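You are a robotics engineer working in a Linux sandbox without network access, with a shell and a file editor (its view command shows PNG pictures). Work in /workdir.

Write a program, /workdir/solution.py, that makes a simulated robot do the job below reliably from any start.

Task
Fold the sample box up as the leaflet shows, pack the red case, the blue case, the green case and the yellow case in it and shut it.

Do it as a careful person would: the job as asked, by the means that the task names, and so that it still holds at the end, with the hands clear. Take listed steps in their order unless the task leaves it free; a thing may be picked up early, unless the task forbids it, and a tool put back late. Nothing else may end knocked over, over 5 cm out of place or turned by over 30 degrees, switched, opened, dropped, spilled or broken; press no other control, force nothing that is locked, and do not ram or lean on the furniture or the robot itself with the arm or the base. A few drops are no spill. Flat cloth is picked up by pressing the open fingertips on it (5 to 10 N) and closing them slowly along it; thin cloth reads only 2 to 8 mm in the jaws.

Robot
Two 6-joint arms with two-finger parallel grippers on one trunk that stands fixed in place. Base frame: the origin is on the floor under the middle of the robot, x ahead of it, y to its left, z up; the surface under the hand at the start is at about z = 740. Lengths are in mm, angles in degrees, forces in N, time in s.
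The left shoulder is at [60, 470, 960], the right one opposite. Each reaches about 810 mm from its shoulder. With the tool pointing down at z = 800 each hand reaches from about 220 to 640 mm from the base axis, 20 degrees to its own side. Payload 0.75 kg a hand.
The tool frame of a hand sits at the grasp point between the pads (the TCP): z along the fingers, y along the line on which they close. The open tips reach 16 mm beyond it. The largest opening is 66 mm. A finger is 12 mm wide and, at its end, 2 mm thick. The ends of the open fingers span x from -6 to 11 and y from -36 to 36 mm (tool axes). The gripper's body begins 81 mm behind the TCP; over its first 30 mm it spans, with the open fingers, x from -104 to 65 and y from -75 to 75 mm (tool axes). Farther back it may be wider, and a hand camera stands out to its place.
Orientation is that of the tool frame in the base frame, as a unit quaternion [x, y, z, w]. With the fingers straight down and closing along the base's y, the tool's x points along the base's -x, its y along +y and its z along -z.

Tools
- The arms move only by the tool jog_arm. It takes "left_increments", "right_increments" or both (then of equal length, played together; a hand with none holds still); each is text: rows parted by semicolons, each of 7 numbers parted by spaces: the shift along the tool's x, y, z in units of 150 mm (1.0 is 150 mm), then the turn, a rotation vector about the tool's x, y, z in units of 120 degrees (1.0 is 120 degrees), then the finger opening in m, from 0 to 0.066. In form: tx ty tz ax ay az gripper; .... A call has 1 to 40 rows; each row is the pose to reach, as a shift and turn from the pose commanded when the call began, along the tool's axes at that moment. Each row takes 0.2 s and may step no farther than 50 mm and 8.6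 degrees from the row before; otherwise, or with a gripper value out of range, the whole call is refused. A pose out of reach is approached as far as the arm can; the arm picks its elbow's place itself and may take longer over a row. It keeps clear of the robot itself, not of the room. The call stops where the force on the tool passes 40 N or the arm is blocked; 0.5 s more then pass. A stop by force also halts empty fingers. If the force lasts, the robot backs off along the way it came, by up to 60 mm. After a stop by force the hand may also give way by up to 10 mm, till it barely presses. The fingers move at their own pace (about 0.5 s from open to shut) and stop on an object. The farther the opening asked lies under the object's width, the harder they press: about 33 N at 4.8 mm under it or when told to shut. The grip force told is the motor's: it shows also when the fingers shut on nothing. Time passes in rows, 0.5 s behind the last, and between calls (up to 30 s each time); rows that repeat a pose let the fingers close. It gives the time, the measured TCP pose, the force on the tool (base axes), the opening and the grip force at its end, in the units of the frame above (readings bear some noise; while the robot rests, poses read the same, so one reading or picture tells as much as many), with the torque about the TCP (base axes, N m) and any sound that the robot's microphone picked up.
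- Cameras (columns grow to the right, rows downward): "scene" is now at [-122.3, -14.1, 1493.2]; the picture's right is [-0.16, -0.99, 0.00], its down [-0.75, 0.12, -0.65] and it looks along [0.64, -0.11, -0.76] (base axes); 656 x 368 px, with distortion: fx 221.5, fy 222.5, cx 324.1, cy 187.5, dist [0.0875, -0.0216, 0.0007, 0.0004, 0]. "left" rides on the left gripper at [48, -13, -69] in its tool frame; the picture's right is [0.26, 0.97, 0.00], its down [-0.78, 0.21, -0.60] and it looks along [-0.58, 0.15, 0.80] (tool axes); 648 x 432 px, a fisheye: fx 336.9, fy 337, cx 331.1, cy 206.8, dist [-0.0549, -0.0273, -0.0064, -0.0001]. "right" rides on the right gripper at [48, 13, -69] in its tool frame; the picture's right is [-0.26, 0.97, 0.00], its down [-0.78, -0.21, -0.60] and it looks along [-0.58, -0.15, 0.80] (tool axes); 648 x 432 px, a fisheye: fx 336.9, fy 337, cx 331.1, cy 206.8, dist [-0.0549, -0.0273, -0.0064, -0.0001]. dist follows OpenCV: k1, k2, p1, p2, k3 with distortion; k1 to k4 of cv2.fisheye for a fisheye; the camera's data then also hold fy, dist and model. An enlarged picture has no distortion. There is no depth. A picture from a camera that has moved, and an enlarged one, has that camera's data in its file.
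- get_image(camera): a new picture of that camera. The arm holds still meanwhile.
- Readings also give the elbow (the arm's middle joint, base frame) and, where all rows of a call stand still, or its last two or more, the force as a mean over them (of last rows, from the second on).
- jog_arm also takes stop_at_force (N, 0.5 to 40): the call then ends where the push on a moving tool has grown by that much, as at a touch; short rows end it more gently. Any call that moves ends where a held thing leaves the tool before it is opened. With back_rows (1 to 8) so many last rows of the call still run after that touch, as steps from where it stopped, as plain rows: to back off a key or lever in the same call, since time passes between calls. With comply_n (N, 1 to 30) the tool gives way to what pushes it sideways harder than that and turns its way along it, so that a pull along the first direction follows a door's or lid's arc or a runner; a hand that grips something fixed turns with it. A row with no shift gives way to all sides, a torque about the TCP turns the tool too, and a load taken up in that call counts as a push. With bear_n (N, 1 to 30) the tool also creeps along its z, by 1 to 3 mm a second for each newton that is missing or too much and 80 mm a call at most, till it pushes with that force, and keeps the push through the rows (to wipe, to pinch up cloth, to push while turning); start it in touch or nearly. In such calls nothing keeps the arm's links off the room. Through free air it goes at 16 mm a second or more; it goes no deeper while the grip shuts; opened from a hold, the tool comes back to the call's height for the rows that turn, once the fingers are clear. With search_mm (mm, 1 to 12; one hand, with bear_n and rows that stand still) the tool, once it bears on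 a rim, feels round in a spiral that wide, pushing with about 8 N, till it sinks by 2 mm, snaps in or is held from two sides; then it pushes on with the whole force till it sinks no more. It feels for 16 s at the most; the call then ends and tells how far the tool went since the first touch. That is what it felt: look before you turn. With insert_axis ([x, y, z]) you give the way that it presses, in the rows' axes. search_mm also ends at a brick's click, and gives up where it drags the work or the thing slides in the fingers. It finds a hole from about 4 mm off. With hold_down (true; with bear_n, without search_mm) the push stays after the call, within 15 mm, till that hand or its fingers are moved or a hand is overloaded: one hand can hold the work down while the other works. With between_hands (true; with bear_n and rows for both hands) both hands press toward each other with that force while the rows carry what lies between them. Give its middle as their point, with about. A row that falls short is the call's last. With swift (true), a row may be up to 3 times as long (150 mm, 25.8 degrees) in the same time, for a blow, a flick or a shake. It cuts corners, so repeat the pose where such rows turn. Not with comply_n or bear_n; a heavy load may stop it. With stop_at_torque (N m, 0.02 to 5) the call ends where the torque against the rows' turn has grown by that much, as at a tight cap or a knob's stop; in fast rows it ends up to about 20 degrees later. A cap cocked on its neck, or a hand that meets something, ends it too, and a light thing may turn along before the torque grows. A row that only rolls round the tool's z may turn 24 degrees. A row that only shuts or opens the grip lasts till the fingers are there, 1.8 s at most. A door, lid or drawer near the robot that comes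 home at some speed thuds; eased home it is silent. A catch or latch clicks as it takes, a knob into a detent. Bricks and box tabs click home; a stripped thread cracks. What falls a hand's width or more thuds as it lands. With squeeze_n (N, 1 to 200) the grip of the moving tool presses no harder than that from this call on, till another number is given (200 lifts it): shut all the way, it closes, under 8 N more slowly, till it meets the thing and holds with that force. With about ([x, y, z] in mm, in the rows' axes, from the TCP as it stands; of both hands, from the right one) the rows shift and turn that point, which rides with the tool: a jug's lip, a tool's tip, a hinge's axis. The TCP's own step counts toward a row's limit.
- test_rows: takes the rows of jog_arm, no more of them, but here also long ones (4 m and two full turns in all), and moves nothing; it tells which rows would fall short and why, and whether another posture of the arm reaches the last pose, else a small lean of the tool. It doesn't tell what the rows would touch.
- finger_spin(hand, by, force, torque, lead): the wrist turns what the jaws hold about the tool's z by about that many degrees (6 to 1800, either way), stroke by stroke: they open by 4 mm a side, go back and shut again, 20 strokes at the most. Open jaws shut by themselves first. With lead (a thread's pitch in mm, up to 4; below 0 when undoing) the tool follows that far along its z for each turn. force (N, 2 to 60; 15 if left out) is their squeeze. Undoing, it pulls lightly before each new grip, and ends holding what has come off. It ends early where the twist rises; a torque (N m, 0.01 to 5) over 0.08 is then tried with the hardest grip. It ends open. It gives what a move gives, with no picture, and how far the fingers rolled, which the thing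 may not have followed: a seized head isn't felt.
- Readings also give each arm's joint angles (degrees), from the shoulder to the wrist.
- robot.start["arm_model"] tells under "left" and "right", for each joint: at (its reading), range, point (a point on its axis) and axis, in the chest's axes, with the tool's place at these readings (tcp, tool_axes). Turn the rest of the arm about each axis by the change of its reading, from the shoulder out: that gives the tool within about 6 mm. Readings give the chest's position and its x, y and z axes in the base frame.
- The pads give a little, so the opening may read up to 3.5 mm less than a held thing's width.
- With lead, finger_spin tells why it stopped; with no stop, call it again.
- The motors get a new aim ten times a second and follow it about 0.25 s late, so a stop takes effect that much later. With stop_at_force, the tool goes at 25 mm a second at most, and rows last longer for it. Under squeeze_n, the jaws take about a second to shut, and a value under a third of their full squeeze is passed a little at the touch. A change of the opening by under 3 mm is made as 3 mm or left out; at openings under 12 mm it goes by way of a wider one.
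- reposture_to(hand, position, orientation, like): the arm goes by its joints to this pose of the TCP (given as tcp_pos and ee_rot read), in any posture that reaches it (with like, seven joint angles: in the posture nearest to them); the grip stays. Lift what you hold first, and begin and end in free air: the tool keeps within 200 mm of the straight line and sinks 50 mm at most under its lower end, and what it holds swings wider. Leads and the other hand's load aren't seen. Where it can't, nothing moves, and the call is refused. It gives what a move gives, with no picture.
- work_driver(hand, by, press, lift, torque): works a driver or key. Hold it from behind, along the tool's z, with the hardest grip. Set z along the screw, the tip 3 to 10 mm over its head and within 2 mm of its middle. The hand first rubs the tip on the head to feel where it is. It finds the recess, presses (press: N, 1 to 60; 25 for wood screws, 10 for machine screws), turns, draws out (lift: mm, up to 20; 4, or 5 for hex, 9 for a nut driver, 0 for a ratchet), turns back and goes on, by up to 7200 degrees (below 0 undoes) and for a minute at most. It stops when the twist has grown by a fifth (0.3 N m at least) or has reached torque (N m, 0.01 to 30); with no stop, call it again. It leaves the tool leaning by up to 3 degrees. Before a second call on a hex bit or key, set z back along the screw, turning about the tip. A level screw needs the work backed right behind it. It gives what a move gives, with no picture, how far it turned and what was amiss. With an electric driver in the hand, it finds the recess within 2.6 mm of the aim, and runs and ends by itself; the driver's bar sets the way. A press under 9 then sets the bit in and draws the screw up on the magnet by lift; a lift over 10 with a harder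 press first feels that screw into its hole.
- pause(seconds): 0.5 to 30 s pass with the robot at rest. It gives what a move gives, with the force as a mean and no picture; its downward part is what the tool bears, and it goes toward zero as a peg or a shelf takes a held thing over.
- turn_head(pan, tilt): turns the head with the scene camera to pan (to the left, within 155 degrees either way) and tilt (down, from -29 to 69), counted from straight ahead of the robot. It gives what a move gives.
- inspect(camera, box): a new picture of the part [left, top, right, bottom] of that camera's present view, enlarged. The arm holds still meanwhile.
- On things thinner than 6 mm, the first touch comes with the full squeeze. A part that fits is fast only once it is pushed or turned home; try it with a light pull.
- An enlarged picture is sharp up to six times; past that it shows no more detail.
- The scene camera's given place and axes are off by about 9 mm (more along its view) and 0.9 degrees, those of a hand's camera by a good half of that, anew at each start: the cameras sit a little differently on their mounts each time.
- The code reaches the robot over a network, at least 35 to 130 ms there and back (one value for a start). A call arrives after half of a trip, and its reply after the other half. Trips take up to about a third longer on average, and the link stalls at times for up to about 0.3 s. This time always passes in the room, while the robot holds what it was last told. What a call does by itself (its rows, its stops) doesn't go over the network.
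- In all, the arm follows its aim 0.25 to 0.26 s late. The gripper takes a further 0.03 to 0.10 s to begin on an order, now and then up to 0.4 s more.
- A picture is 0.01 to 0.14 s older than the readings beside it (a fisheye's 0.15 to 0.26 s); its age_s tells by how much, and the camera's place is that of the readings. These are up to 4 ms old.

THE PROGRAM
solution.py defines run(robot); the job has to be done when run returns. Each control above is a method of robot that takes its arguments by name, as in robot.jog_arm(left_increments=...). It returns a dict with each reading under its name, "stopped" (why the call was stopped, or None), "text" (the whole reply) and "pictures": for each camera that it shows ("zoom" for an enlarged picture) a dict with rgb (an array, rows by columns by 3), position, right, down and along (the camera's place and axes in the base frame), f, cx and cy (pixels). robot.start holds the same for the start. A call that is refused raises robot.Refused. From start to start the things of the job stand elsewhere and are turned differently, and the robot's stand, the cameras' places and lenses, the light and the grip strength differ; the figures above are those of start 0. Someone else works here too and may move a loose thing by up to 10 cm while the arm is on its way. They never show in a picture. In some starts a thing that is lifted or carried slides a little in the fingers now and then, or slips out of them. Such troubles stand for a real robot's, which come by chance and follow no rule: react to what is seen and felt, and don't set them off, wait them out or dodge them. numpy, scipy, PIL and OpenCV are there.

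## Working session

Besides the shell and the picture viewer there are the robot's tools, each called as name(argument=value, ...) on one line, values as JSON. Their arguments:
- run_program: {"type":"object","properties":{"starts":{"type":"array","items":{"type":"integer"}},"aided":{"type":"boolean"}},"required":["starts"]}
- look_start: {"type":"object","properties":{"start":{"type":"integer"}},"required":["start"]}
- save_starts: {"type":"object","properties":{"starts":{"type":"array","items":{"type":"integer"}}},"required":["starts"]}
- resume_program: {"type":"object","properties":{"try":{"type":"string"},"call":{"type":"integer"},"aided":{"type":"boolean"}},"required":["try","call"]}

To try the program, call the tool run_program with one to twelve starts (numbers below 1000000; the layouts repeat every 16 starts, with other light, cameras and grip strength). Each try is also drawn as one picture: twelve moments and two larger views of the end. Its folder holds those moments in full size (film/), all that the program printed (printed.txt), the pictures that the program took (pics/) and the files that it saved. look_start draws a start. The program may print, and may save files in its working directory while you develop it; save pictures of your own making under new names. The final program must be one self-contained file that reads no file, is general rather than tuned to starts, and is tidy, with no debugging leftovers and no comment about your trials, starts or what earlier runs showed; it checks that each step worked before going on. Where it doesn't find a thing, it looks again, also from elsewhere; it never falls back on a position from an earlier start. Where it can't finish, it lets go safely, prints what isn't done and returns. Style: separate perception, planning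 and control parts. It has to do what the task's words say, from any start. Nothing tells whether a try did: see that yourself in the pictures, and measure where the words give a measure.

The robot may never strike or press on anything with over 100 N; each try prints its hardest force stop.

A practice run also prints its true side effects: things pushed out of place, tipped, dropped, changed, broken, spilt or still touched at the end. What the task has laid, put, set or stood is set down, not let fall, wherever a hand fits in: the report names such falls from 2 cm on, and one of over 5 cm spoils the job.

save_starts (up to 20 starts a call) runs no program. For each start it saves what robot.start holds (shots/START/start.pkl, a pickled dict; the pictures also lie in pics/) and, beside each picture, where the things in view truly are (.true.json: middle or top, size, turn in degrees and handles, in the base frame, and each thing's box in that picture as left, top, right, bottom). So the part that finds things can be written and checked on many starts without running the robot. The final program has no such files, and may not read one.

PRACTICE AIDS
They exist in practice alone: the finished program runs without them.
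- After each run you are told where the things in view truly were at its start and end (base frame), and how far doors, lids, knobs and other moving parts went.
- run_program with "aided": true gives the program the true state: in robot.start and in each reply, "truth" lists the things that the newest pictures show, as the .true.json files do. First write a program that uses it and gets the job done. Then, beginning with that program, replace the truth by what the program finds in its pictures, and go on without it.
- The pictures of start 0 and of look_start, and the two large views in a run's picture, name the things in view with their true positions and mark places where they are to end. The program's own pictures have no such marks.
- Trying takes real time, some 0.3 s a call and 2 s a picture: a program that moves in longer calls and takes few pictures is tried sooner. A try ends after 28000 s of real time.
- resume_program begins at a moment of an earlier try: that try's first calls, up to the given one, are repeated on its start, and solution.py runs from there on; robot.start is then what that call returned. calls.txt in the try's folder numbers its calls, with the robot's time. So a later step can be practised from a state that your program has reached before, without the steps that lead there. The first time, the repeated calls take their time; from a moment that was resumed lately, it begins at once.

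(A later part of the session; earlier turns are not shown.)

```bash
cd /workdir; ls; wc -l src/*.py dev/*.py; cat solution.py; ls runs | tail -5
```

```text
dev
geo0.py
geo1.py
m1.png
m2.png
pics
rect.png
runs
shots
solution.py
src
start0
true_poses.npy
   93 src/armmodel.py
   94 src/boxmodel.py
  187 src/control.py
  107 src/geom.py
  230 src/plan.py
  117 src/skills.py
  327 src/vision.py
   93 src/work.py
   24 dev/a1.py
   21 dev/a2.py
   11 dev/a3.py
   21 dev/a4.py
   56 dev/a5.py
   15 dev/base.py
   25 dev/e1.py
   21 dev/e2.py
   41 dev/e3.py
   35 dev/e4.py
   63 dev/flat.py
   89 dev/harness.py
   29 dev/kin.py
   20 dev/p1.py
   19 dev/s1.py
   14 dev/t1.py
   17 dev/v1.py
   23 dev/v2.py
 1792 total
import sys; sys.path.insert(0,'/workdir/dev')
from harness import *
@guarded
def run(robot):
    c=dev(restore(robot,'029_start10/cp_sides.pkl')); m=c.motion
    up={'side+':82,'side-':82}; T={}
    E=('front ear+','front ear-','back ear+','back ear-')
    for e in E: T[e]=Task(ear_strokes(e),hold_strokes([(0,30),(0,-30),(0,100),(0,-100)],[up]))
    L=list(T.values())
    for k,e in enumerate(E):
        watch(e,'side'+e[-1])
        c.fold(*L[k:],dwell=5); shot(c,e)
027_start10
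028_start10
029_start10
030_start10
031_start10
```

```bash
cd /workdir; cat src/geom.py src/armmodel.py src/boxmodel.py
```

```text
import functools
import itertools

import cv2
import numpy as np
from scipy.ndimage import map_coordinates
from scipy.spatial import cKDTree
from scipy.spatial.transform import Rotation

# ======================================================================================
# Geometry (mm, degrees; a pose is a 4 x 4 matrix)
# ======================================================================================

TABLE_Z = 740.0
UP = np.array([0.0, 0.0, 1.0])


class Failed(Exception):
    """A step of the job could not be done."""


def vec(*values):
    return np.array(values, float)


def unit(v):
    v = np.asarray(v, float)
    return v / (np.linalg.norm(v, axis=-1, keepdims=True) + 1e-12)


def sin(deg):
    return np.sin(np.radians(deg))


def cos(deg):
    return np.cos(np.radians(deg))


def heading(v):
    return float(np.degrees(np.arctan2(v[1], v[0])))


def wrap(deg, period=360.0):
    return (deg + period / 2) % period - period / 2


def pose(p=(0.0, 0.0, 0.0), R=None):
    T = np.eye(4)
    T[:3, 3] = p
    if R is not None:
        T[:3, :3] = R
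    return T


def inverse(T):
    return pose(-T[:3, :3].T @ T[:3, 3], T[:3, :3].T)


def apply(T, points):
    return np.asarray(points, float) @ T[:3, :3].T + T[:3, 3]


def turn(rotation_vector):
    return cv2.Rodrigues(np.radians(np.asarray(rotation_vector, float)))[0]


def turn_of(R):
    return np.degrees(Rotation.from_matrix(R[:3, :3]).as_rotvec())


def rx(deg):
    c, s = cos(deg), sin(deg)
    return np.array([[1, 0, 0], [0, c, -s], [0, s, c]])


def ry(deg):
    c, s = cos(deg), sin(deg)
    return np.array([[c, 0, s], [0, 1, 0], [-s, 0, c]])


def rz(deg):
    c, s = cos(deg), sin(deg)
    return np.array([[c, -s, 0], [s, c, 0], [0, 0, 1]])


def nudge(x):
    """The pose of a shift x[:3] and a rotation vector x[3:]."""
    return pose(x[:3], turn(x[3:6]))


def nudge_of(T):
    return np.r_[T[:3, 3], turn_of(T)]


def on_table(x, y, yaw):
    return pose((x, y, TABLE_Z), rz(yaw))


def blend(A, B, f):
    return pose(A[:3, 3] + f * (B[:3, 3] - A[:3, 3]),
                A[:3, :3] @ turn(f * turn_of(A[:3, :3].T @ B[:3, :3])))


def gap_between(A, B):
    """Distance and angle between two poses."""
    D = inverse(A) @ B
    return np.linalg.norm(D[:3, 3]), np.linalg.norm(turn_of(D))
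from geom import *

# ======================================================================================
# Model of the arms
# ======================================================================================

SIDE = {"left": 1, "right": -1}
UPPER_ARM, FOREARM, WRIST_TO_TCP = np.hypot(60.0, 300.0), 300.0, 199.8
WRIST_TO_TOOL = np.array([[0.0, 0, 1], [0, 1, 0], [-1, 0, 0]])
JOINT_AXIS = (2, 1, 1, 0, 1, 0)
JOINT_LOW = vec(-170, -100, 12, -150, 8, -170)
JOINT_HIGH = vec(170, 67, 170, 150, 122, 170)
LINK_MASSES = ((1, (20, 0, 210), 0.79), (2, (110, 0, 0), 0.32), (3, (50, 0, 0), 0.41),
               (4, (45, 0, 0), 0.12), (5, (5, 0, 0), 0.62))
JOINT_GIVE = vec(0.55, 0.175, 0.22, 0.5, 0.5, 2.0)       # degrees per N m

# The fingertip is a chisel: its edge runs along the tool's x, its middle is at TIP.
TIP = vec(3.55, 0.0, 16.0)
TIP_HALF_WIDTH = 5.15
WIDE_OPEN = 66.0


def shoulder(hand):
    return vec(60.0, 470.0 * SIDE[hand], 960.0)


def joint_frames(hand, q):
    frames = [pose(shoulder(hand), rz(q[0]))]
    for shift, R in (((0, 0, 0), ry(q[1])), ((60, 0, 300), ry(q[2] - 90)), ((200, 0, 0), rx(q[3])),
                     ((100, 0, 0), ry(q[4])), ((105, 0, 0), rx(q[5])),
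                     ((WRIST_TO_TCP - 105, 0, 0), WRIST_TO_TOOL)):
        frames.append(frames[-1] @ pose(shift, R))
    return frames


def tool_at(hand, q):
    return joint_frames(hand, q)[-1]


def joints_for(hand, T):
    """Joint angles for a tool pose (or a stack of them), elbow up and wrist bent down."""
    x, y, z = T[..., :3, 0], T[..., :3, 1], T[..., :3, 2]
    w = T[..., :3, 3] - WRIST_TO_TCP * z - shoulder(hand)
    d = np.linalg.norm(w, axis=-1)
    a, b = UPPER_ARM, FOREARM
    at_shoulder = np.arccos(np.clip((a * a + d * d - b * b) / (2 * a * d), -1, 1))
    at_wrist = np.arccos(np.clip((b * b + d * d - a * a) / (2 * b * d), -1, 1))
    rise, q1 = np.arcsin(w[..., 2] / d), np.arctan2(w[..., 1], w[..., 0])
    q2, pitch = np.arctan2(60.0, -300.0) - np.pi / 2 - rise - at_shoulder, at_wrist - rise
    c1, s1, cp, sp = np.cos(q1), np.sin(q1), np.cos(pitch), np.sin(pitch)

    def along_forearm(v):
        return (c1 * v[..., 0] + s1 * v[..., 1]) * cp - sp * v[..., 2]

    side, up = c1 * z[..., 1] - s1 * z[..., 0], (c1 * z[..., 0] + s1 * z[..., 1]) * sp + cp * z[..., 2]
    return np.degrees(np.stack([q1, q2, pitch + np.pi / 2 - q2, np.arctan2(side, -up),
                                np.arccos(np.clip(along_forearm(z), -1, 1)),
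                                np.arctan2(along_forearm(y), -along_forearm(x))], -1))


def joint_margin(hand, T):
    """Degrees left to the nearest joint limit; negative where the pose is out of reach."""
    q = joints_for(hand, T)
    return np.minimum(q - JOINT_LOW, JOINT_HIGH - q).min(-1)


def joint_torques(frames, point, force, upto=5):
    """Torques (N m) that a force at a point has about the joints up to the given one."""
    torques = np.zeros(6)
    for j in range(upto + 1):
        r, a = point - frames[j][:3, 3], frames[j][:3, JOINT_AXIS[j]]
        torques[j] = (a[0] * (r[1] * force[2] - r[2] * force[1]) + a[1] * (r[2] * force[0] - r[0] * force[2])
                      + a[2] * (r[0] * force[1] - r[1] * force[0])) / 1000
    return torques


def sag_and_friction(frames):
    """By how many degrees each joint hangs off its command, and the half width of its dead band."""
    g = sum(joint_torques(frames, apply(frames[k], at), (0, 0, -9.81 * m), k) for k, at, m in LINK_MASSES)
    sag = vec(0, 0.15, 0, 0, 0, 0) + vec(0, 0.135, 0.175, 0.5, 0.55, 0) * g
    band = vec(0.25, 0.15, 0.35, 0.18, 0.15, 0.3) + vec(0, 0.085, 0.025, 0, 0, 0) * np.abs(g)
    return sag, band


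def true_tool(hand, read, errors):
    """Where the tool is, from its reading and the arm's errors (6 joint offsets, a shift of the base)."""
    q = joints_for(hand, read)
    return pose(errors[6:9]) @ tool_at(hand, q + errors[:6]) @ inverse(tool_at(hand, q)) @ read


def joints_to_read(hand, T, errors):
    """The joint readings at which the tool truly is at T."""
    return joints_for(hand, pose(-errors[6:9]) @ T) - errors[:6]
from armmodel import *

# ======================================================================================
# Model of the box. Box frame: origin under the middle of the floor, u across the blank,
# v along it toward the lid, z up. "+" and "-" name the parts at positive and negative u.
# ======================================================================================

CARD = 2.8                      # thickness
SIDE_U, WALL_V, WALL_H = 91.5, 76.6, 45.1
EAR_V, WING_U = 73.3, 87.0
TOP_V, INNER_V, INNER_END_V = -121.6, -128.3, -170.4
LID_V, FLAP_V, FLAP_END_V = 121.6, 264.7, 300.7
SLOTS = [[(s * 33, -67.5), (s * 69, -67.5), (s * 69, -72), (s * 33, -72)] for s in (1, -1)]


def mirrored(half):
    return half + [(-u, v) for u, v in reversed(half)]


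def make_panels():
    """name: (parent, a point of the hinge, its axis, outline), all as in the flat blank."""
    panels = {
        "floor": (None, (0, 0), (1, 0), mirrored([(SIDE_U, -WALL_V), (SIDE_U, WALL_V)])),
        "front": ("floor", (0, -WALL_V), (-1, 0), mirrored([(93, TOP_V), (93, -80), (SIDE_U, -WALL_V)])),
        "top": ("front", (0, TOP_V), (-1, 0), mirrored([(88.5, INNER_V), (88.5, TOP_V)])),
        "inner": ("top", (0, INNER_V), (-1, 0), mirrored(
            [(33, INNER_END_V), (35, -173.4), (66, -173.4), (68, INNER_END_V), (86, INNER_END_V), (88.5, INNER_V)])),
        "back": ("floor", (0, WALL_V), (1, 0), mirrored([(92.5, WALL_V), (92.5, LID_V)])),
        "lid": ("back", (0, LID_V), (1, 0), mirrored([(88.5, LID_V), (88.5, FLAP_V)])),
        "flap": ("lid", (0, FLAP_V), (1, 0), mirrored([(83, FLAP_V), (71, FLAP_END_V)])),
    }
    for s, tag in ((1, "+"), (-1, "-")):
        def sided(points):
            return [(s * u, v) for u, v in points[::s]]
        panels["side" + tag] = ("floor", (s * SIDE_U, 0), (0, -s), sided(
            [(SIDE_U, -EAR_V), (136.6, -EAR_V), (136.6, EAR_V), (SIDE_U, EAR_V)]))
        panels["front ear" + tag] = ("side" + tag, (0, -EAR_V), (-1, 0), sided(
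            [(95.3, -EAR_V), (95.3, -131), (125, -131), (134.5, -112), (134.5, -EAR_V)]))
        panels["back ear" + tag] = ("side" + tag, (0, EAR_V), (1, 0), sided(
            [(134.5, EAR_V), (134.5, 106), (125, 125), (95.3, 125), (95.3, EAR_V)]))
        panels["wing" + tag] = ("lid", (s * WING_U, 0), (0, -s), sided(
            [(88.5, 128), (96, 129.5), (103, 134), (110, 142), (118, 154), (124.5, 167), (124.5, 242), (88.5, 256.5)]))
    return {name: (parent, vec(*at, CARD / 2), vec(*axis, 0), np.array(outline, float))
            for name, (parent, at, axis, outline) in panels.items()}


PANELS = make_panels()
HINGES = [name for name in PANELS if name != "floor"]


def panel_poses(angles):
    """For each panel, the pose that takes its points of the flat blank to their folded places."""
    poses = {"floor": np.eye(4)}
    for name in HINGES:
        parent, at, axis, _ = PANELS[name]
        R = turn(axis * angles.get(name, 0.0))
        poses[name] = poses[parent] @ pose(at - R @ at, R)
    return poses


def inside_polygon(outline, points):
    """Which of the points (.., 2) lie within the outline."""
    x, y = points[..., 0], points[..., 1]
    inside = np.zeros(x.shape, bool)
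    for (ax, ay), (bx, by) in zip(outline, np.roll(outline, -1, 0)):
        if ay != by:
            inside ^= ((ay > y) != (by > y)) & (x < ax + (y - ay) * (bx - ax) / (by - ay))
    return inside


def make_rim(step=4.0):
    """Points along the cut edges: their panel's number, place, outward normal, and their edge's number."""
    rim = []
    edge = 0
    for number, (name, (_, _, _, outline)) in enumerate(PANELS.items()):
        for loop in [outline] + ([np.array(s, float) for s in SLOTS] if name == "floor" else []):
            for a, b in zip(loop, np.roll(loop, -1, 0)):
                length = np.linalg.norm(b - a)
                if length < 6:
                    continue
                edge += 1
                t = (b - a) / length
                n = vec(t[1], -t[0])
                if inside_polygon(loop, (a + b) / 2 + 0.3 * n) == (loop is outline):
                    n = -n
                for d in np.linspace(2, length - 2, max(2, int(length / step))):
                    p = a + d * t
                    joined = loop is outline and any(inside_polygon(o[3], p + 1.8 * n) for o in PANELS.values())
                    rim.append((number, *p, *n, edge, joined))
    rim = np.array(rim)
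    return rim[:, 0].astype(int), rim[:, 1:3], rim[:, 3:5], rim[:, 5].astype(int), rim[:, 6] > 0


RIM_PANEL, RIM_AT, RIM_NORMAL, RIM_EDGE, RIM_IS_CREASE = make_rim()
```

```bash
cd /workdir; cat src/vision.py
```

```text
from boxmodel import *

# ======================================================================================
# Perception
# ======================================================================================

PLATE_X, PLATE_Z = 174.0, 834.0         # front edge of the plate that the arms stand on


def camera_pose(picture):
    U, _, V = np.linalg.svd(np.stack([picture["right"], picture["down"], picture["along"]], 1))
    return pose(picture["position"], U @ V)


def tool_reading(reply, hand):
    return pose(reply[hand + "_tcp_pos"], Rotation.from_quat(reply[hand + "_ee_rot"]).as_matrix())


def project(picture, points):
    """Pixels of points that are given in the camera's frame."""
    x, y, z = points[..., 0], points[..., 1], points[..., 2]
    k = picture.get("dist")
    if picture.get("model") == "fisheye":
        r = np.hypot(x, y) + 1e-9
        angle = np.arctan2(r, z)
        t = np.minimum(angle, 1.3) ** 2
        scale = angle * (1 + t * (k[0] + t * (k[1] + t * (k[2] + t * k[3])))) / r
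        a, b = x * scale, y * scale
    else:
        a, b = x / np.maximum(z, 1.0), y / np.maximum(z, 1.0)
        if picture.get("model") == "radial":
            t = np.minimum(a * a + b * b, 3.2)
            g = 1 + t * (k[0] + t * (k[1] + t * k[4]))
            a, b = (a * g + 2 * k[2] * a * b + k[3] * (t + 2 * a * a),
                    b * g + k[2] * (t + 2 * b * b) + 2 * k[3] * a * b)
    return np.stack([a * picture["f"] + picture["cx"], b * picture.get("fy", picture["f"]) + picture["cy"]], -1)


def sample(image, pixels, order=1):
    return map_coordinates(image, [pixels[..., 1], pixels[..., 0]], order=order)


def brownness(rgb):
    f = cv2.GaussianBlur(rgb.astype("f4"), (0, 0), 0.7)
    return f[..., 0] - f[..., 2]


def block(x, y, z):
    return np.array([(a, b, c) for a in x for b in y for c in z], float)


FINGER_SECTIONS = ((16, (-1.6, 8.7), (0, 1.5)), (-10, (-10.5, 14.2), (2.3, 12)), (-36, (-19, 19.5), (4.6, 23)),
                   (-44, (-23, 25), (5.3, 25)), (-54, (-26, 29), (6, 26.5)), (-81, (-20, 22), (6.5, 27)))


def finger_solids(opening):
    """Convex pieces of both fingers, as corner points in the tool frame."""
    solids = []
    for s in (1, -1):
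        rings = [block(x, s * (opening / 2 + vec(*y)), (z,)) for z, x, y in FINGER_SECTIONS]
        solids += [np.vstack(pair) for pair in zip(rings, rings[1:])]
    return solids


def hand_body_solids(hand):
    return [block((-32, 36), (-75, 75), (-81, -114)), block((40, 70), (-SIDE[hand] * 3, -SIDE[hand] * 30), (-68, -100)),
            block((-104, -30), (-26, 26), (-88, -150)), block((-32, 32), (-32, 32), (-114, -225))]


def arm_solids(hand, tool, opening):
    """Convex pieces of a whole arm in the base frame."""
    frames = joint_frames(hand, joints_for(hand, tool))
    solids = [apply(tool, solid) for solid in finger_solids(opening) + hand_body_solids(hand)]
    solids.append(apply(frames[2], block((-40, 330), (-48, 48), (-36, 36))))
    solids.append(apply(frames[1], block((-36, 85), (-55, 55), (-40, 335))))
    return solids


def blot_out(mask, picture, solid):
    """Clear the pixels that a convex solid (camera frame) covers."""
    i, j = np.triu_indices(len(solid), 1)
    f = np.linspace(0, 1, 7)[:, None, None]
    points = (solid[i] * (1 - f) + solid[j] * f).reshape(-1, 3)
    points = points[points[:, 2] > 4]
    if len(points) > 2:
        pixels = np.clip(project(picture, points), -4000, 4000).astype(np.int32)
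        cv2.fillConvexPoly(mask, cv2.convexHull(pixels), 0)


def clear_view(picture, camera, solids, margin):
    """1 where the picture shows the room and not the robot."""
    height, width = picture["rgb"].shape[:2]
    mask = np.ones((height, width), np.uint8)
    if picture.get("model") == "fisheye":
        rows, columns = np.mgrid[:height, :width]
        mask[np.hypot(columns - picture["cx"], rows - picture["cy"]) > 0.93 * picture["f"]] = 0
    plate = [block((-200, PLATE_X), (y, y + 150), (PLATE_Z - 62, PLATE_Z)) for y in range(-600, 600, 150)]
    for solid in solids + plate:
        blot_out(mask, picture, apply(inverse(camera), solid))
    return cv2.erode(mask, np.ones((2 * margin + 1,) * 2, np.uint8), borderValue=0)


def falling_edges(image, clear, pixels, normals, reach, level):
    """Offsets along the normals to where the image falls most sharply nearby, and where that was found."""
    steps = np.arange(-reach - 2, reach + 2.1, 0.5)
    line = pixels[:, None] + normals[:, None] * steps[None, :, None]
    values, seen = sample(image, line), sample(clear, line, 0) > 0
    fall = (values[:, :-4] - values[:, 4:]) * (seen[:, :-4] & seen[:, 4:])
    a, b, c = fall[:, :-2], fall[:, 1:-1], fall[:, 2:]
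    peak = (b >= a) & (b > c) & (b > level / 2) & seen[:, :-6] & seen[:, 6:]
    score = peak * np.minimum(b, level) * np.exp(-0.5 * (steps[3:-3] / reach) ** 2)
    i, j = np.arange(len(pixels)), score.argmax(1)
    a, b, c = a[i, j], b[i, j], c[i, j]
    return steps[3:-3][j] + 0.5 * np.clip(0.5 * (a - c) / (a - 2 * b + c - 1e-9), -1, 1), score.max(1) > 0


def finger_outline(opening):
    """Points on the edges of the fingers that a hand's own camera sees against the room, and their directions."""
    points, along = [], []
    for s in (1, -1):
        y = s * opening / 2
        edges = [((8.7, y + s * 0.46, 16), (0.208, s * 0.414, -1), s, np.linspace(2, 30, 15))]
        if opening > 15:
            edges += [((8.7, y, 16), (-1, 0, 0), -s, np.linspace(2.5, 8, 5)),
                      ((-1.6, y, 16), (-0.331, s * 0.088, -1), -s, np.linspace(3, 30, 12))]
        for start, direction, sense, lengths in edges:
            points += [vec(*start) + vec(*direction) * d for d in lengths]
            along += [vec(*direction) * sense] * len(lengths)
    return np.array(points), np.array(along)


def first_hits(poses, eye, rays):
    """For rays from the eye (box frame): how many ray lengths away the nearest panel is, and its number."""
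    nearest, which = np.full(len(rays), np.inf), np.full(len(rays), -1)
    for number, (name, (_, _, _, outline)) in enumerate(PANELS.items()):
        T = inverse(poses[name])
        o, d = apply(T, eye), rays @ T[:3, :3].T
        for z in (0.0, CARD):
            t = (z - o[2]) / np.where(np.abs(d[:, 2]) < 1e-9, 1e-9, d[:, 2])
            at = o[:2] + t[:, None] * d[:, :2]
            hit = (t > 0) & (t < nearest) & inside_polygon(outline, at)
            if name == "floor":
                hit &= ~((np.abs(np.abs(at[:, 0]) - 51) < 18) & (np.abs(at[:, 1] + 69.75) < 2.25))
            nearest[hit], which[hit] = t[hit], number
    return nearest, which


def fold_points(poses, panel, points):
    stack = np.array([poses[name] for name in PANELS])[panel]
    return np.einsum("nij,nj->ni", stack[:, :3, :3], points) + stack[:, :3, 3]


class Estimate:
    """What is known of the arms' and cameras' errors and of the box, as a mean and a covariance."""

    ARM = {"left": slice(0, 9), "right": slice(15, 24)}
    MOUNT = {"left": slice(9, 15), "right": slice(24, 30), "scene": slice(30, 36)}
    PLAY = slice(36, 42)        # the error of the hand in the picture at hand that the model leaves
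    BOX = slice(42, 45)
    ANGLES = slice(45, 45 + len(HINGES))

    def __init__(self, start):
        arm = [1, 1.2, 1.5, 2.5, 2, 2, 4, 4, 4, 4, 4, 4, 0.4, 0.4, 0.4]
        spread = vec(*arm, *arm, 7, 7, 9, 0.7, 0.7, 0.7, *[1] * 6, 1, 1, 1, *[0.05] * len(HINGES))
        self.x, self.cov = np.zeros(len(spread)), np.diag(spread ** 2)
        self.mount = {h: inverse(tool_reading(start, h)) @ camera_pose(start["pictures"][h]) for h in SIDE}

    @property
    def box(self):
        return on_table(*self.x[self.BOX])

    @property
    def angles(self):
        return dict(zip(HINGES, self.x[self.ANGLES]))

    def tool(self, hand, read):
        return true_tool(hand, read, self.x[self.ARM[hand]])

    def joints(self, hand, tool):
        return joints_to_read(hand, tool, self.x[self.ARM[hand]])

    def reset(self, part, mean, spread):
        self.x[part] = mean
        self.cov[part, :] = self.cov[:, part] = 0
        self.cov[part, part] = np.diag(np.asarray(spread, float) ** 2)

    def box_may_have_moved(self, mm, degrees):
        self.cov[self.BOX, self.BOX] += np.diag(vec(mm, mm, degrees) ** 2)

    def expect(self, hinge, angle, spread):
        i = self.ANGLES.start + HINGES.index(hinge)
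        self.reset(slice(i, i + 1), angle, [spread])

    def camera(self, name, picture, x=None):
        """The true pose of the camera that took a picture."""
        x = self.x if x is None else x
        if name == "scene":
            return camera_pose(picture) @ nudge(x[self.MOUNT[name]])
        tool = true_tool(name, camera_pose(picture) @ inverse(self.mount[name]), x[self.ARM[name]])
        return tool @ nudge(x[self.PLAY]) @ self.camera_in_tool(name, x)

    def camera_in_tool(self, hand, x):
        return nudge(x[self.MOUNT[hand]]) @ self.mount[hand]

    def refine(self, measure, free, reaches):
        """Fit the state to edges. measure(x, reach) searches for them and gives a function of the state
        for their misses in pixels, and their weights. Returns the last misses."""
        prior, information = self.x.copy(), np.linalg.inv(self.cov)
        x, gained, misses = self.x.copy(), 0, np.zeros(0)
        for reach in reaches:
            miss, weight = measure(x, reach)
            if len(weight) < 8:
                return np.zeros(0)
            misses = miss(x)
            J = np.zeros((len(misses), len(x)))
            for i in free:
                step = np.zeros(len(x))
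                step[i] = 0.01
                J[:, i] = (miss(x + step) - misses) / 0.01
            scale, dx = max(reach / 5, 0.6), np.zeros(len(x))
            for widen in (3, 2, 1.4, 1, 1):
                w = weight / scale ** 2 / (1 + ((misses + J @ dx) / (scale * widen)) ** 2) ** 2
                gained = J.T @ (J * w[:, None])
                dx = -np.linalg.solve(information + gained, J.T @ (w * misses) + information @ (x - prior))
            x, misses = x + dx, misses + J @ dx
        self.x, self.cov = x, np.linalg.inv(information + gained)
        return misses

    def see_fingers(self, hand, picture, opening):
        """Find the camera's place on the hand from its fingertips, seen against the card."""
        image = brownness(picture["rgb"])
        clear = np.ones(image.shape, np.uint8)
        points, along = finger_outline(opening)

        def pixels(x, at):
            return project(picture, apply(inverse(self.camera_in_tool(hand, x)), at))

        def measure(x, reach):
            p = pixels(x, points)
            n = unit(pixels(x, points + 0.3 * along) - p)[:, ::-1] * (-1, 1)
            offset, found = falling_edges(image, clear, p, n, reach, np.percentile(image, 85) / 2.5)
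            target, n, at = (p + n * offset[:, None])[found], n[found], points[found]
            return lambda y: ((pixels(y, at) - target) * n).sum(1), np.full(len(at), 0.3)

        part = self.MOUNT[hand]
        return self.refine(measure, range(part.start, part.stop), (40, 30, 20, 12, 6, 3, 3))

    def see_box(self, name, picture, solids, reaches):
        """Update from the outline of the box in a picture; solids are the robot's parts that may hide it."""
        self.reset(self.PLAY, 0, (0.7, 0.7, 0.5, 0.15, 0.15, 0.15))
        image = brownness(picture["rgb"])
        clear = clear_view(picture, self.camera(name, picture), solids, 4 + reaches[0] // 4)
        level = max(np.percentile(image[clear > 0], 95) / 2.5, 10) if clear.any() else 10
        folded = {}

        def view(x):
            key = x[self.ANGLES].tobytes()
            if key not in folded:
                folded[key] = panel_poses(dict(zip(HINGES, x[self.ANGLES])))
            return inverse(self.camera(name, picture, x)) @ on_table(*x[self.BOX]), folded[key]

        def measure(x, reach):
            to_camera, poses = view(x)
            eye = inverse(to_camera)[:3, 3]
            faces = np.array([CARD * (apply(inverse(poses[p]), eye)[2] > CARD / 2) for p in PANELS])
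            keep = ~RIM_IS_CREASE
            panel = RIM_PANEL[keep]
            flat = np.c_[RIM_AT[keep], faces[panel]]
            out = np.c_[RIM_NORMAL[keep], np.zeros(len(flat))]
            at, beside, ahead = (fold_points(poses, panel, flat + d) for d in (0, out, np.cross(UP, out)))
            inner = fold_points(poses, panel, flat - 0.3 * out)
            outer = fold_points(poses, panel, flat + 1.5 * out)
            behind, what = first_hits(poses, eye, outer - eye)
            shown = (first_hits(poses, eye, inner - eye)[0] > 0.999) & ((what < 0) | (what == panel))
            p, p_out, p_ahead = (project(picture, apply(to_camera, a)) for a in (at, beside, ahead))
            n = unit(p_ahead - p)[:, ::-1] * (1, -1)
            across = ((p_out - p) * n).sum(1)
            n *= np.sign(across)[:, None]
            shown &= (apply(to_camera, at)[:, 2] > 20) & (np.abs(across) > 0.2) & (sample(clear, p, 0) > 0)
            panel, flat, p, n, edge = panel[shown], flat[shown], p[shown], n[shown], RIM_EDGE[keep][shown]
            self.expected = len(p)
            if not len(p):
                return None, ()
            offset, found = falling_edges(image, clear, p, n, reach, level)
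            panel, flat, target, n, edge = (a[found] for a in (panel, flat, p + n * offset[:, None], n, edge))
            self.matched = (p, target)

            def miss(y):
                T, P = view(y)
                return ((project(picture, apply(T, fold_points(P, panel, flat))) - target) * n).sum(1)
            return miss, 1 / np.maximum(np.bincount(edge)[edge] / 1.5, 3) if len(edge) else ()

        parts = [self.MOUNT[name], self.BOX] + ([self.ARM[name], self.PLAY] if name in SIDE else [])
        free = [i for part in parts for i in range(part.start, part.stop)]
        free += [i for i in range(self.ANGLES.start, self.ANGLES.stop) if self.cov[i, i] > 0.01]
        misses = self.refine(measure, free, reaches)
        return np.sum(np.abs(misses) < 1.2), self.expected


def table_view(picture, camera, xs, ys, z):
    """The pixels at which the picture shows a grid of points at one height."""
    X, Y = np.meshgrid(xs, ys, indexing="ij")
    return project(picture, apply(inverse(camera), np.stack([X, Y, np.full_like(X, z)], -1))).astype("f4")


def find_blank(picture, camera, solids):
    """The place and turn of the flat blank in a picture of the table, and how well it matches (0 to 1)."""
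    cell, half = 4.0, 85
    xs, ys = np.arange(-240, 1100, cell), np.arange(-760, 760, cell)
    pixels = table_view(picture, camera, xs, ys, TABLE_Z + CARD)
    rgb = cv2.remap(picture["rgb"], pixels, None, cv2.INTER_LINEAR).astype("f4")
    seen = cv2.remap(clear_view(picture, camera, solids, 2), pixels, None, cv2.INTER_NEAREST) > 0
    r, g, b = rgb[..., 0], rgb[..., 1], rgb[..., 2]
    card = (r > 55) & (r - b > 0.24 * r) & (g > 0.62 * r) & (g < 0.92 * r) & (b > 0.3 * r)
    evidence = (np.where(card, 1, -1) * seen).astype("f4")
    best = (-np.inf,)
    for yaw in np.arange(-180, 180, 3.0):
        shape = np.zeros((2 * half + 1,) * 2, np.uint8)
        for _, _, _, outline in PANELS.values():
            corners = outline @ rz(yaw)[:2, :2].T / cell + half
            cv2.fillPoly(shape, [np.round(corners[:, ::-1] * 16).astype(np.int32)], 1, shift=4)
        template = 2 * shape.astype("f4") - cv2.dilate(shape, np.ones((9, 9), np.uint8))
        scores = cv2.matchTemplate(evidence, template, cv2.TM_CCORR)
        i, j = np.unravel_index(scores.argmax(), scores.shape)
        if scores[i, j] > best[0]:
            best = (scores[i, j], xs[i + half], ys[j + half], yaw, scores[i, j] / np.abs(template).sum())
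    return vec(*best[1:4]), best[4]
```

```bash
cd /workdir; cat src/control.py src/work.py
```

```text
from vision import *

# ======================================================================================
# Control
# ======================================================================================

HAND_DOWN = np.diag([-1.0, 1.0, -1.0])


def tip_at(point, R, part=(0, 0, 0)):
    """The tool's pose with the middle of the tips (or a part beside it, in tool axes) at a point."""
    return pose(point, R) @ pose(-TIP - vec(*part))


def raised(T, mm):
    return pose((0, 0, mm)) @ T


def raised_to(T, height):
    return raised(T, max(0.0, height - apply(T, TIP)[2]))


class Hand:
    """One arm: what it was told, what it reads, and how its joints trail their command."""

    def __init__(self, name, start, estimate):
        self.name, self.estimate = name, estimate
        self.command = self.goal = None
        self.grip = WIDE_OPEN
        self.trim = np.zeros((2, 6))        # learnt lag of each joint, turning down and up
        self.sense = np.zeros(6)            # which way each joint last turned
        self.force = np.zeros(3)
        self.take(start)

    def take(self, reply):
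        self.read = tool_reading(reply, self.name)
        self.width = reply[self.name + "_grip_width"]
        self.felt = vec(*reply[self.name + "_contact_force"])

    @property
    def tool(self):
        return self.estimate.tool(self.name, self.read)

    @property
    def tip(self):
        return apply(self.tool, TIP)

    def commands(self, steps):
        """The poses to command so that the tool goes through these (pose, force) steps, in spite of
        its sag and of the dead band of its joints."""
        q_now = joints_for(self.name, self.read if self.force @ self.force < 1 else self.read_goal)
        commands, self.turned = [], np.zeros(6, bool)
        for tool, force in steps:
            q = self.estimate.joints(self.name, tool)
            frames = joint_frames(self.name, q)
            sag, band = sag_and_friction(frames)
            push = JOINT_GIVE * joint_torques(frames, apply(tool, TIP), force)
            bearing_down = (np.abs(push) > 0.3) & (force @ force > 50)
            moves = np.abs(q - q_now) > np.where(bearing_down, 0.6, 0.05)
            self.sense = np.where(moves, np.sign(q - q_now), np.where(bearing_down, np.sign(push), self.sense))
            self.turned |= moves
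            q_now = np.where(moves, q, q_now)
            lag = self.sense * band * np.where(bearing_down, 0.5, 1) + np.where(self.sense > 0, self.trim[1], self.trim[0])
            commands.append(tool_at(self.name, q - sag + lag + push))
        self.read_goal = tool_at(self.name, q)
        return commands

    def learn(self):
        """After a free move: take part of what each joint fell short into its lag."""
        short = self.estimate.joints(self.name, self.goal) - joints_for(self.name, self.read)
        for j in np.flatnonzero(self.turned & (np.abs(short) < 1.5)):
            row = int(self.sense[j] > 0)
            gain = 0.6 if short[j] * self.sense[j] > 0 else 0.3
            self.trim[row, j] = np.clip(self.trim[row, j] + gain * short[j], -0.6, 0.6)


class Way:
    """A waypoint: the tool's pose, the opening (None: as before), the force to push with at the tip,
    and the pace in mm a row."""

    def __init__(self, tool, grip=None, force=(0, 0, 0), pace=20.0, rest=0):
        self.tool, self.grip, self.force, self.pace, self.rest = tool, grip, vec(*force), pace, rest

    def seen_from(self, T):
        return Way(T @ self.tool, self.grip, T[:3, :3] @ self.force, self.pace, self.rest)


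class Motion:
    """Moves one or both hands through waypoints given as true poses."""

    def __init__(self, robot, estimate):
        self.robot = robot
        self.hands = {name: Hand(name, robot.start, estimate) for name in SIDE}

    def take(self, reply):
        for hand in self.hands.values():
            hand.take(reply)
        self.reply = reply
        return reply

    def reposture(self, name, tool):
        hand = self.hands[name]
        self.take(self.robot.reposture_to(hand=name, position=tool[:3, 3].tolist(),
                                          orientation=Rotation.from_matrix(tool[:3, :3]).as_quat().tolist()))
        hand.command, hand.goal, hand.force = tool, hand.tool, np.zeros(3)

    def steps(self, paths):
        """Cut waypoints, played together, into rows of (pose, force, opening) for each hand."""
        last = {n: Way(self.hands[n].goal, self.hands[n].grip, self.hands[n].force) for n in paths}
        rows = {n: [] for n in paths}
        for ways in zip(*paths.values()):
            count = 1
            for name, way in zip(paths, ways):
                mm, degrees = gap_between(last[name].tool, way.tool)
                count = max(count, int(np.ceil(max(mm / way.pace, degrees / min(6.0, way.pace * 0.6)))))
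            rest = max(way.rest for way in ways)
            for name, way in zip(paths, ways):
                a = last[name]
                grip = a.grip if way.grip is None else way.grip
                for k in range(1, count + rest + 1):
                    f = min(k / count, 1.0)
                    tool = blend(a.tool @ pose(TIP), way.tool @ pose(TIP), f) @ pose(-TIP)
                    rows[name].append((tool, a.force + f * (way.force - a.force), a.grip + f * (grip - a.grip)))
                last[name] = Way(way.tool, grip, way.force)
        return rows

    def run(self, paths, free=False, **options):
        """paths: for each hand that moves, its waypoints. free: nothing is touched at their end."""
        rows = self.steps(paths)
        poses, grips = {}, {}
        for name, steps in rows.items():
            hand = self.hands[name]
            poses[name] = hand.commands([step[:2] for step in steps])
            grips[name] = [step[2] for step in steps]
            hand.goal, hand.force = steps[-1][:2]
        self.play(poses, grips, options)
        if free:
            for name in paths:
                self.hands[name].learn()

    def play(self, poses, grips, options):
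        """Send commanded poses, with rows put in where a step would be too long."""
        rows, last = [], {name: self.hands[name].command for name in poses}
        for k in range(len(next(iter(poses.values())))):
            gaps = np.array([gap_between(last[name], poses[name][k]) for name in poses])
            count = int(np.ceil(max((gaps / (45.0, 8.0)).max(), 1e-6)))
            rows += [{name: (blend(last[name], poses[name][k], i / count), grips[name][k]) for name in poses}
                     for i in range(1, count + 1)]
            last = {name: poses[name][k] for name in poses}
        for first in range(0, len(rows), 40):
            batch, texts = rows[first:first + 40], {}
            for name in poses:
                hand = self.hands[name]
                numbers = [np.r_[nudge_of(inverse(hand.command) @ row[name][0]) / ([150] * 3 + [120] * 3),
                                 np.clip(row[name][1], 0, WIDE_OPEN) / 1000] for row in batch]
                texts[name + "_increments"] = ";".join(" ".join("%.6f" % v for v in row) for row in numbers)
                hand.command, hand.grip = batch[-1][name]
            reply = self.take(self.robot.jog_arm(**texts, **options))
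            if reply["stopped"]:
                raise Failed("an arm was stopped: " + reply["stopped"])

    def move(self, name, *ways, free=False, **options):
        self.run({name: list(ways)}, free, **options)

    def settle(self, name, tolerance=1.0, tries=4):
        """Close in on the goal in free air."""
        hand = self.hands[name]
        for _ in range(tries):
            if np.linalg.norm(hand.tip - apply(hand.goal, TIP)) < tolerance:
                break
            self.move(name, Way(hand.goal), free=True)

    def path_to(self, name, tool, grip, height):
        """Waypoints that lift the tip to a height, carry it over and set it at the pose."""
        hand = self.hands[name]
        ends = [raised_to(T, height) for T in (hand.goal, tool)]
        q = [joints_for(name, T) for T in ends]
        tips = [apply(T, TIP) for T in ends]
        ways = [Way(ends[0], pace=25)]
        count = int(np.abs(q[1] - q[0]).max() / 25) + 1
        for f in np.arange(1, count + 1) / count:
            R = tool_at(name, q[0] + f * (q[1] - q[0]))[:3, :3] if f < 1 else tool[:3, :3]
            ways.append(Way(tip_at(tips[0] + f * (tips[1] - tips[0]), R), grip, pace=40))
        return ways + [Way(tool, pace=25)]

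    def travel(self, name, tool, grip=None, height=TABLE_Z + 110):
        self.move(name, *self.path_to(name, tool, grip, height), free=True)
from control import *


def pointing(direction, chisel):
    """The tool's axes with the fingers along direction and its x as near to chisel as may be."""
    z = unit(direction)
    x = unit(vec(*chisel) - z * (z @ vec(*chisel)))
    return np.stack([x, np.cross(z, x), z], 1)


def leaning(azimuth, lean, roll=0.0):
    """The tool's axes with the fingers down, leant by lean so that they point toward azimuth; at roll 0
    the camera is on the side that they point away from."""
    return rz(azimuth) @ ry(-lean) @ rz(roll) @ HAND_DOWN


def bearing(hand, point):
    return heading(vec(*point) - shoulder(hand))


class Cell:
    def __init__(self, robot):
        self.robot = robot
        self.estimate = Estimate(robot.start)
        self.motion = Motion(robot, self.estimate)
        self.hands = self.motion.hands

    def solids(self):
        return [s for h in self.hands.values() for s in arm_solids(h.name, h.tool, h.width)]

    def picture(self, camera):
        return self.robot.get_image(camera=camera)["pictures"][camera]

    def park_pose(self, hand):
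        return pose((300, 400 * SIDE[hand], 960), leaning(-30 * SIDE[hand], 0))

    def zoom(self, points, margin=6):
        """An enlarged scene picture that holds these points of the base frame."""
        pixels = project(self.overview, apply(inverse(self.estimate.camera("scene", self.overview)), points))
        size = self.overview["rgb"].shape[1::-1]
        low, high = np.clip(pixels.min(0) - margin, 0, size), np.clip(pixels.max(0) + margin, 0, size)
        return self.robot.inspect(camera="scene", box=[int(v) for v in (*low, *high)])["pictures"]["zoom"]

    def corners(self, names=PANELS):
        poses = panel_poses(self.estimate.angles)
        return np.vstack([apply(self.estimate.box @ poses[n], np.c_[PANELS[n][3], np.zeros(len(PANELS[n][3]))])
                          for n in names])

    def survey(self):
        est = self.estimate
        for hand in SIDE:
            self.motion.reposture(hand, self.park_pose(hand))
        self.robot.turn_head(pan=0, tilt=55)
        self.overview = self.picture("scene")
        place, match = find_blank(self.overview, est.camera("scene", self.overview), self.solids())
        est.reset(est.BOX, place, (30, 30, 5))
        zoom = self.zoom(self.corners(), 10)
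        fits = []
        middle = vec(0, (FLAP_END_V + INNER_END_V) / 2, 0)
        state = est.x.copy(), est.cov.copy()
        for guess in (place, vec(*apply(on_table(*place), 2 * middle)[:2], wrap(place[2] + 180))):
            est.x, est.cov = state[0].copy(), state[1].copy()
            est.reset(est.BOX, guess, (30, 30, 5))
            fits.append((est.see_box("scene", zoom, self.solids(), (20, 14, 10, 6, 4, 3, 3)), est.x, est.cov))
        print("blank", place, match, [f[0] for f in fits])
        _, est.x, est.cov = max(fits, key=lambda f: f[0][0])

    def look(self, hand, reaches=(8, 5, 3, 3)):
        self.last = self.picture(hand)
        return self.estimate.see_box(hand, self.last, self.solids(), reaches)

    def calibrate(self, hand):
        est, s = self.estimate, SIDE[hand]
        views = [((0, 20 + 40 * s, 45), 20, 0), ((0, 30 * s, 110), 10, 60), ((0, 60 + 60 * s, 120), 15, -60),
                 ((-20, 60 + 130 * s, 90), -10, 0), ((20, 60 * s, 100), 30, 0)]
        for k, (at, lean, roll) in enumerate(views):
            p = apply(est.box, at)
            p[0] = np.clip(p[0], 290, 440)
            T = tip_at(p, leaning(bearing(hand, p), lean, roll))
            if joint_margin(hand, T) < 0:
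                print("skip view", k)
                continue
            if k == 0:
                self.motion.move(hand, Way(pose((0, 0, 70)) @ T, pace=40))
            self.motion.move(hand, Way(T, pace=30, rest=1), free=True)
            picture = self.picture(hand)
            if k == 0:
                m = est.see_fingers(hand, picture, self.hands[hand].width)
                print("fingers", len(m), np.median(np.abs(m)))
                continue
            r = est.see_box(hand, picture, self.solids(), (40, 30, 20, 12, 8, 5, 3, 3) if k < 3 else (16, 10, 6, 3, 3))
            print(hand, k, r, est.x[est.PLAY], est.x[est.BOX])
        self.motion.move(hand, Way(self.park_pose(hand), pace=40), free=True)
```

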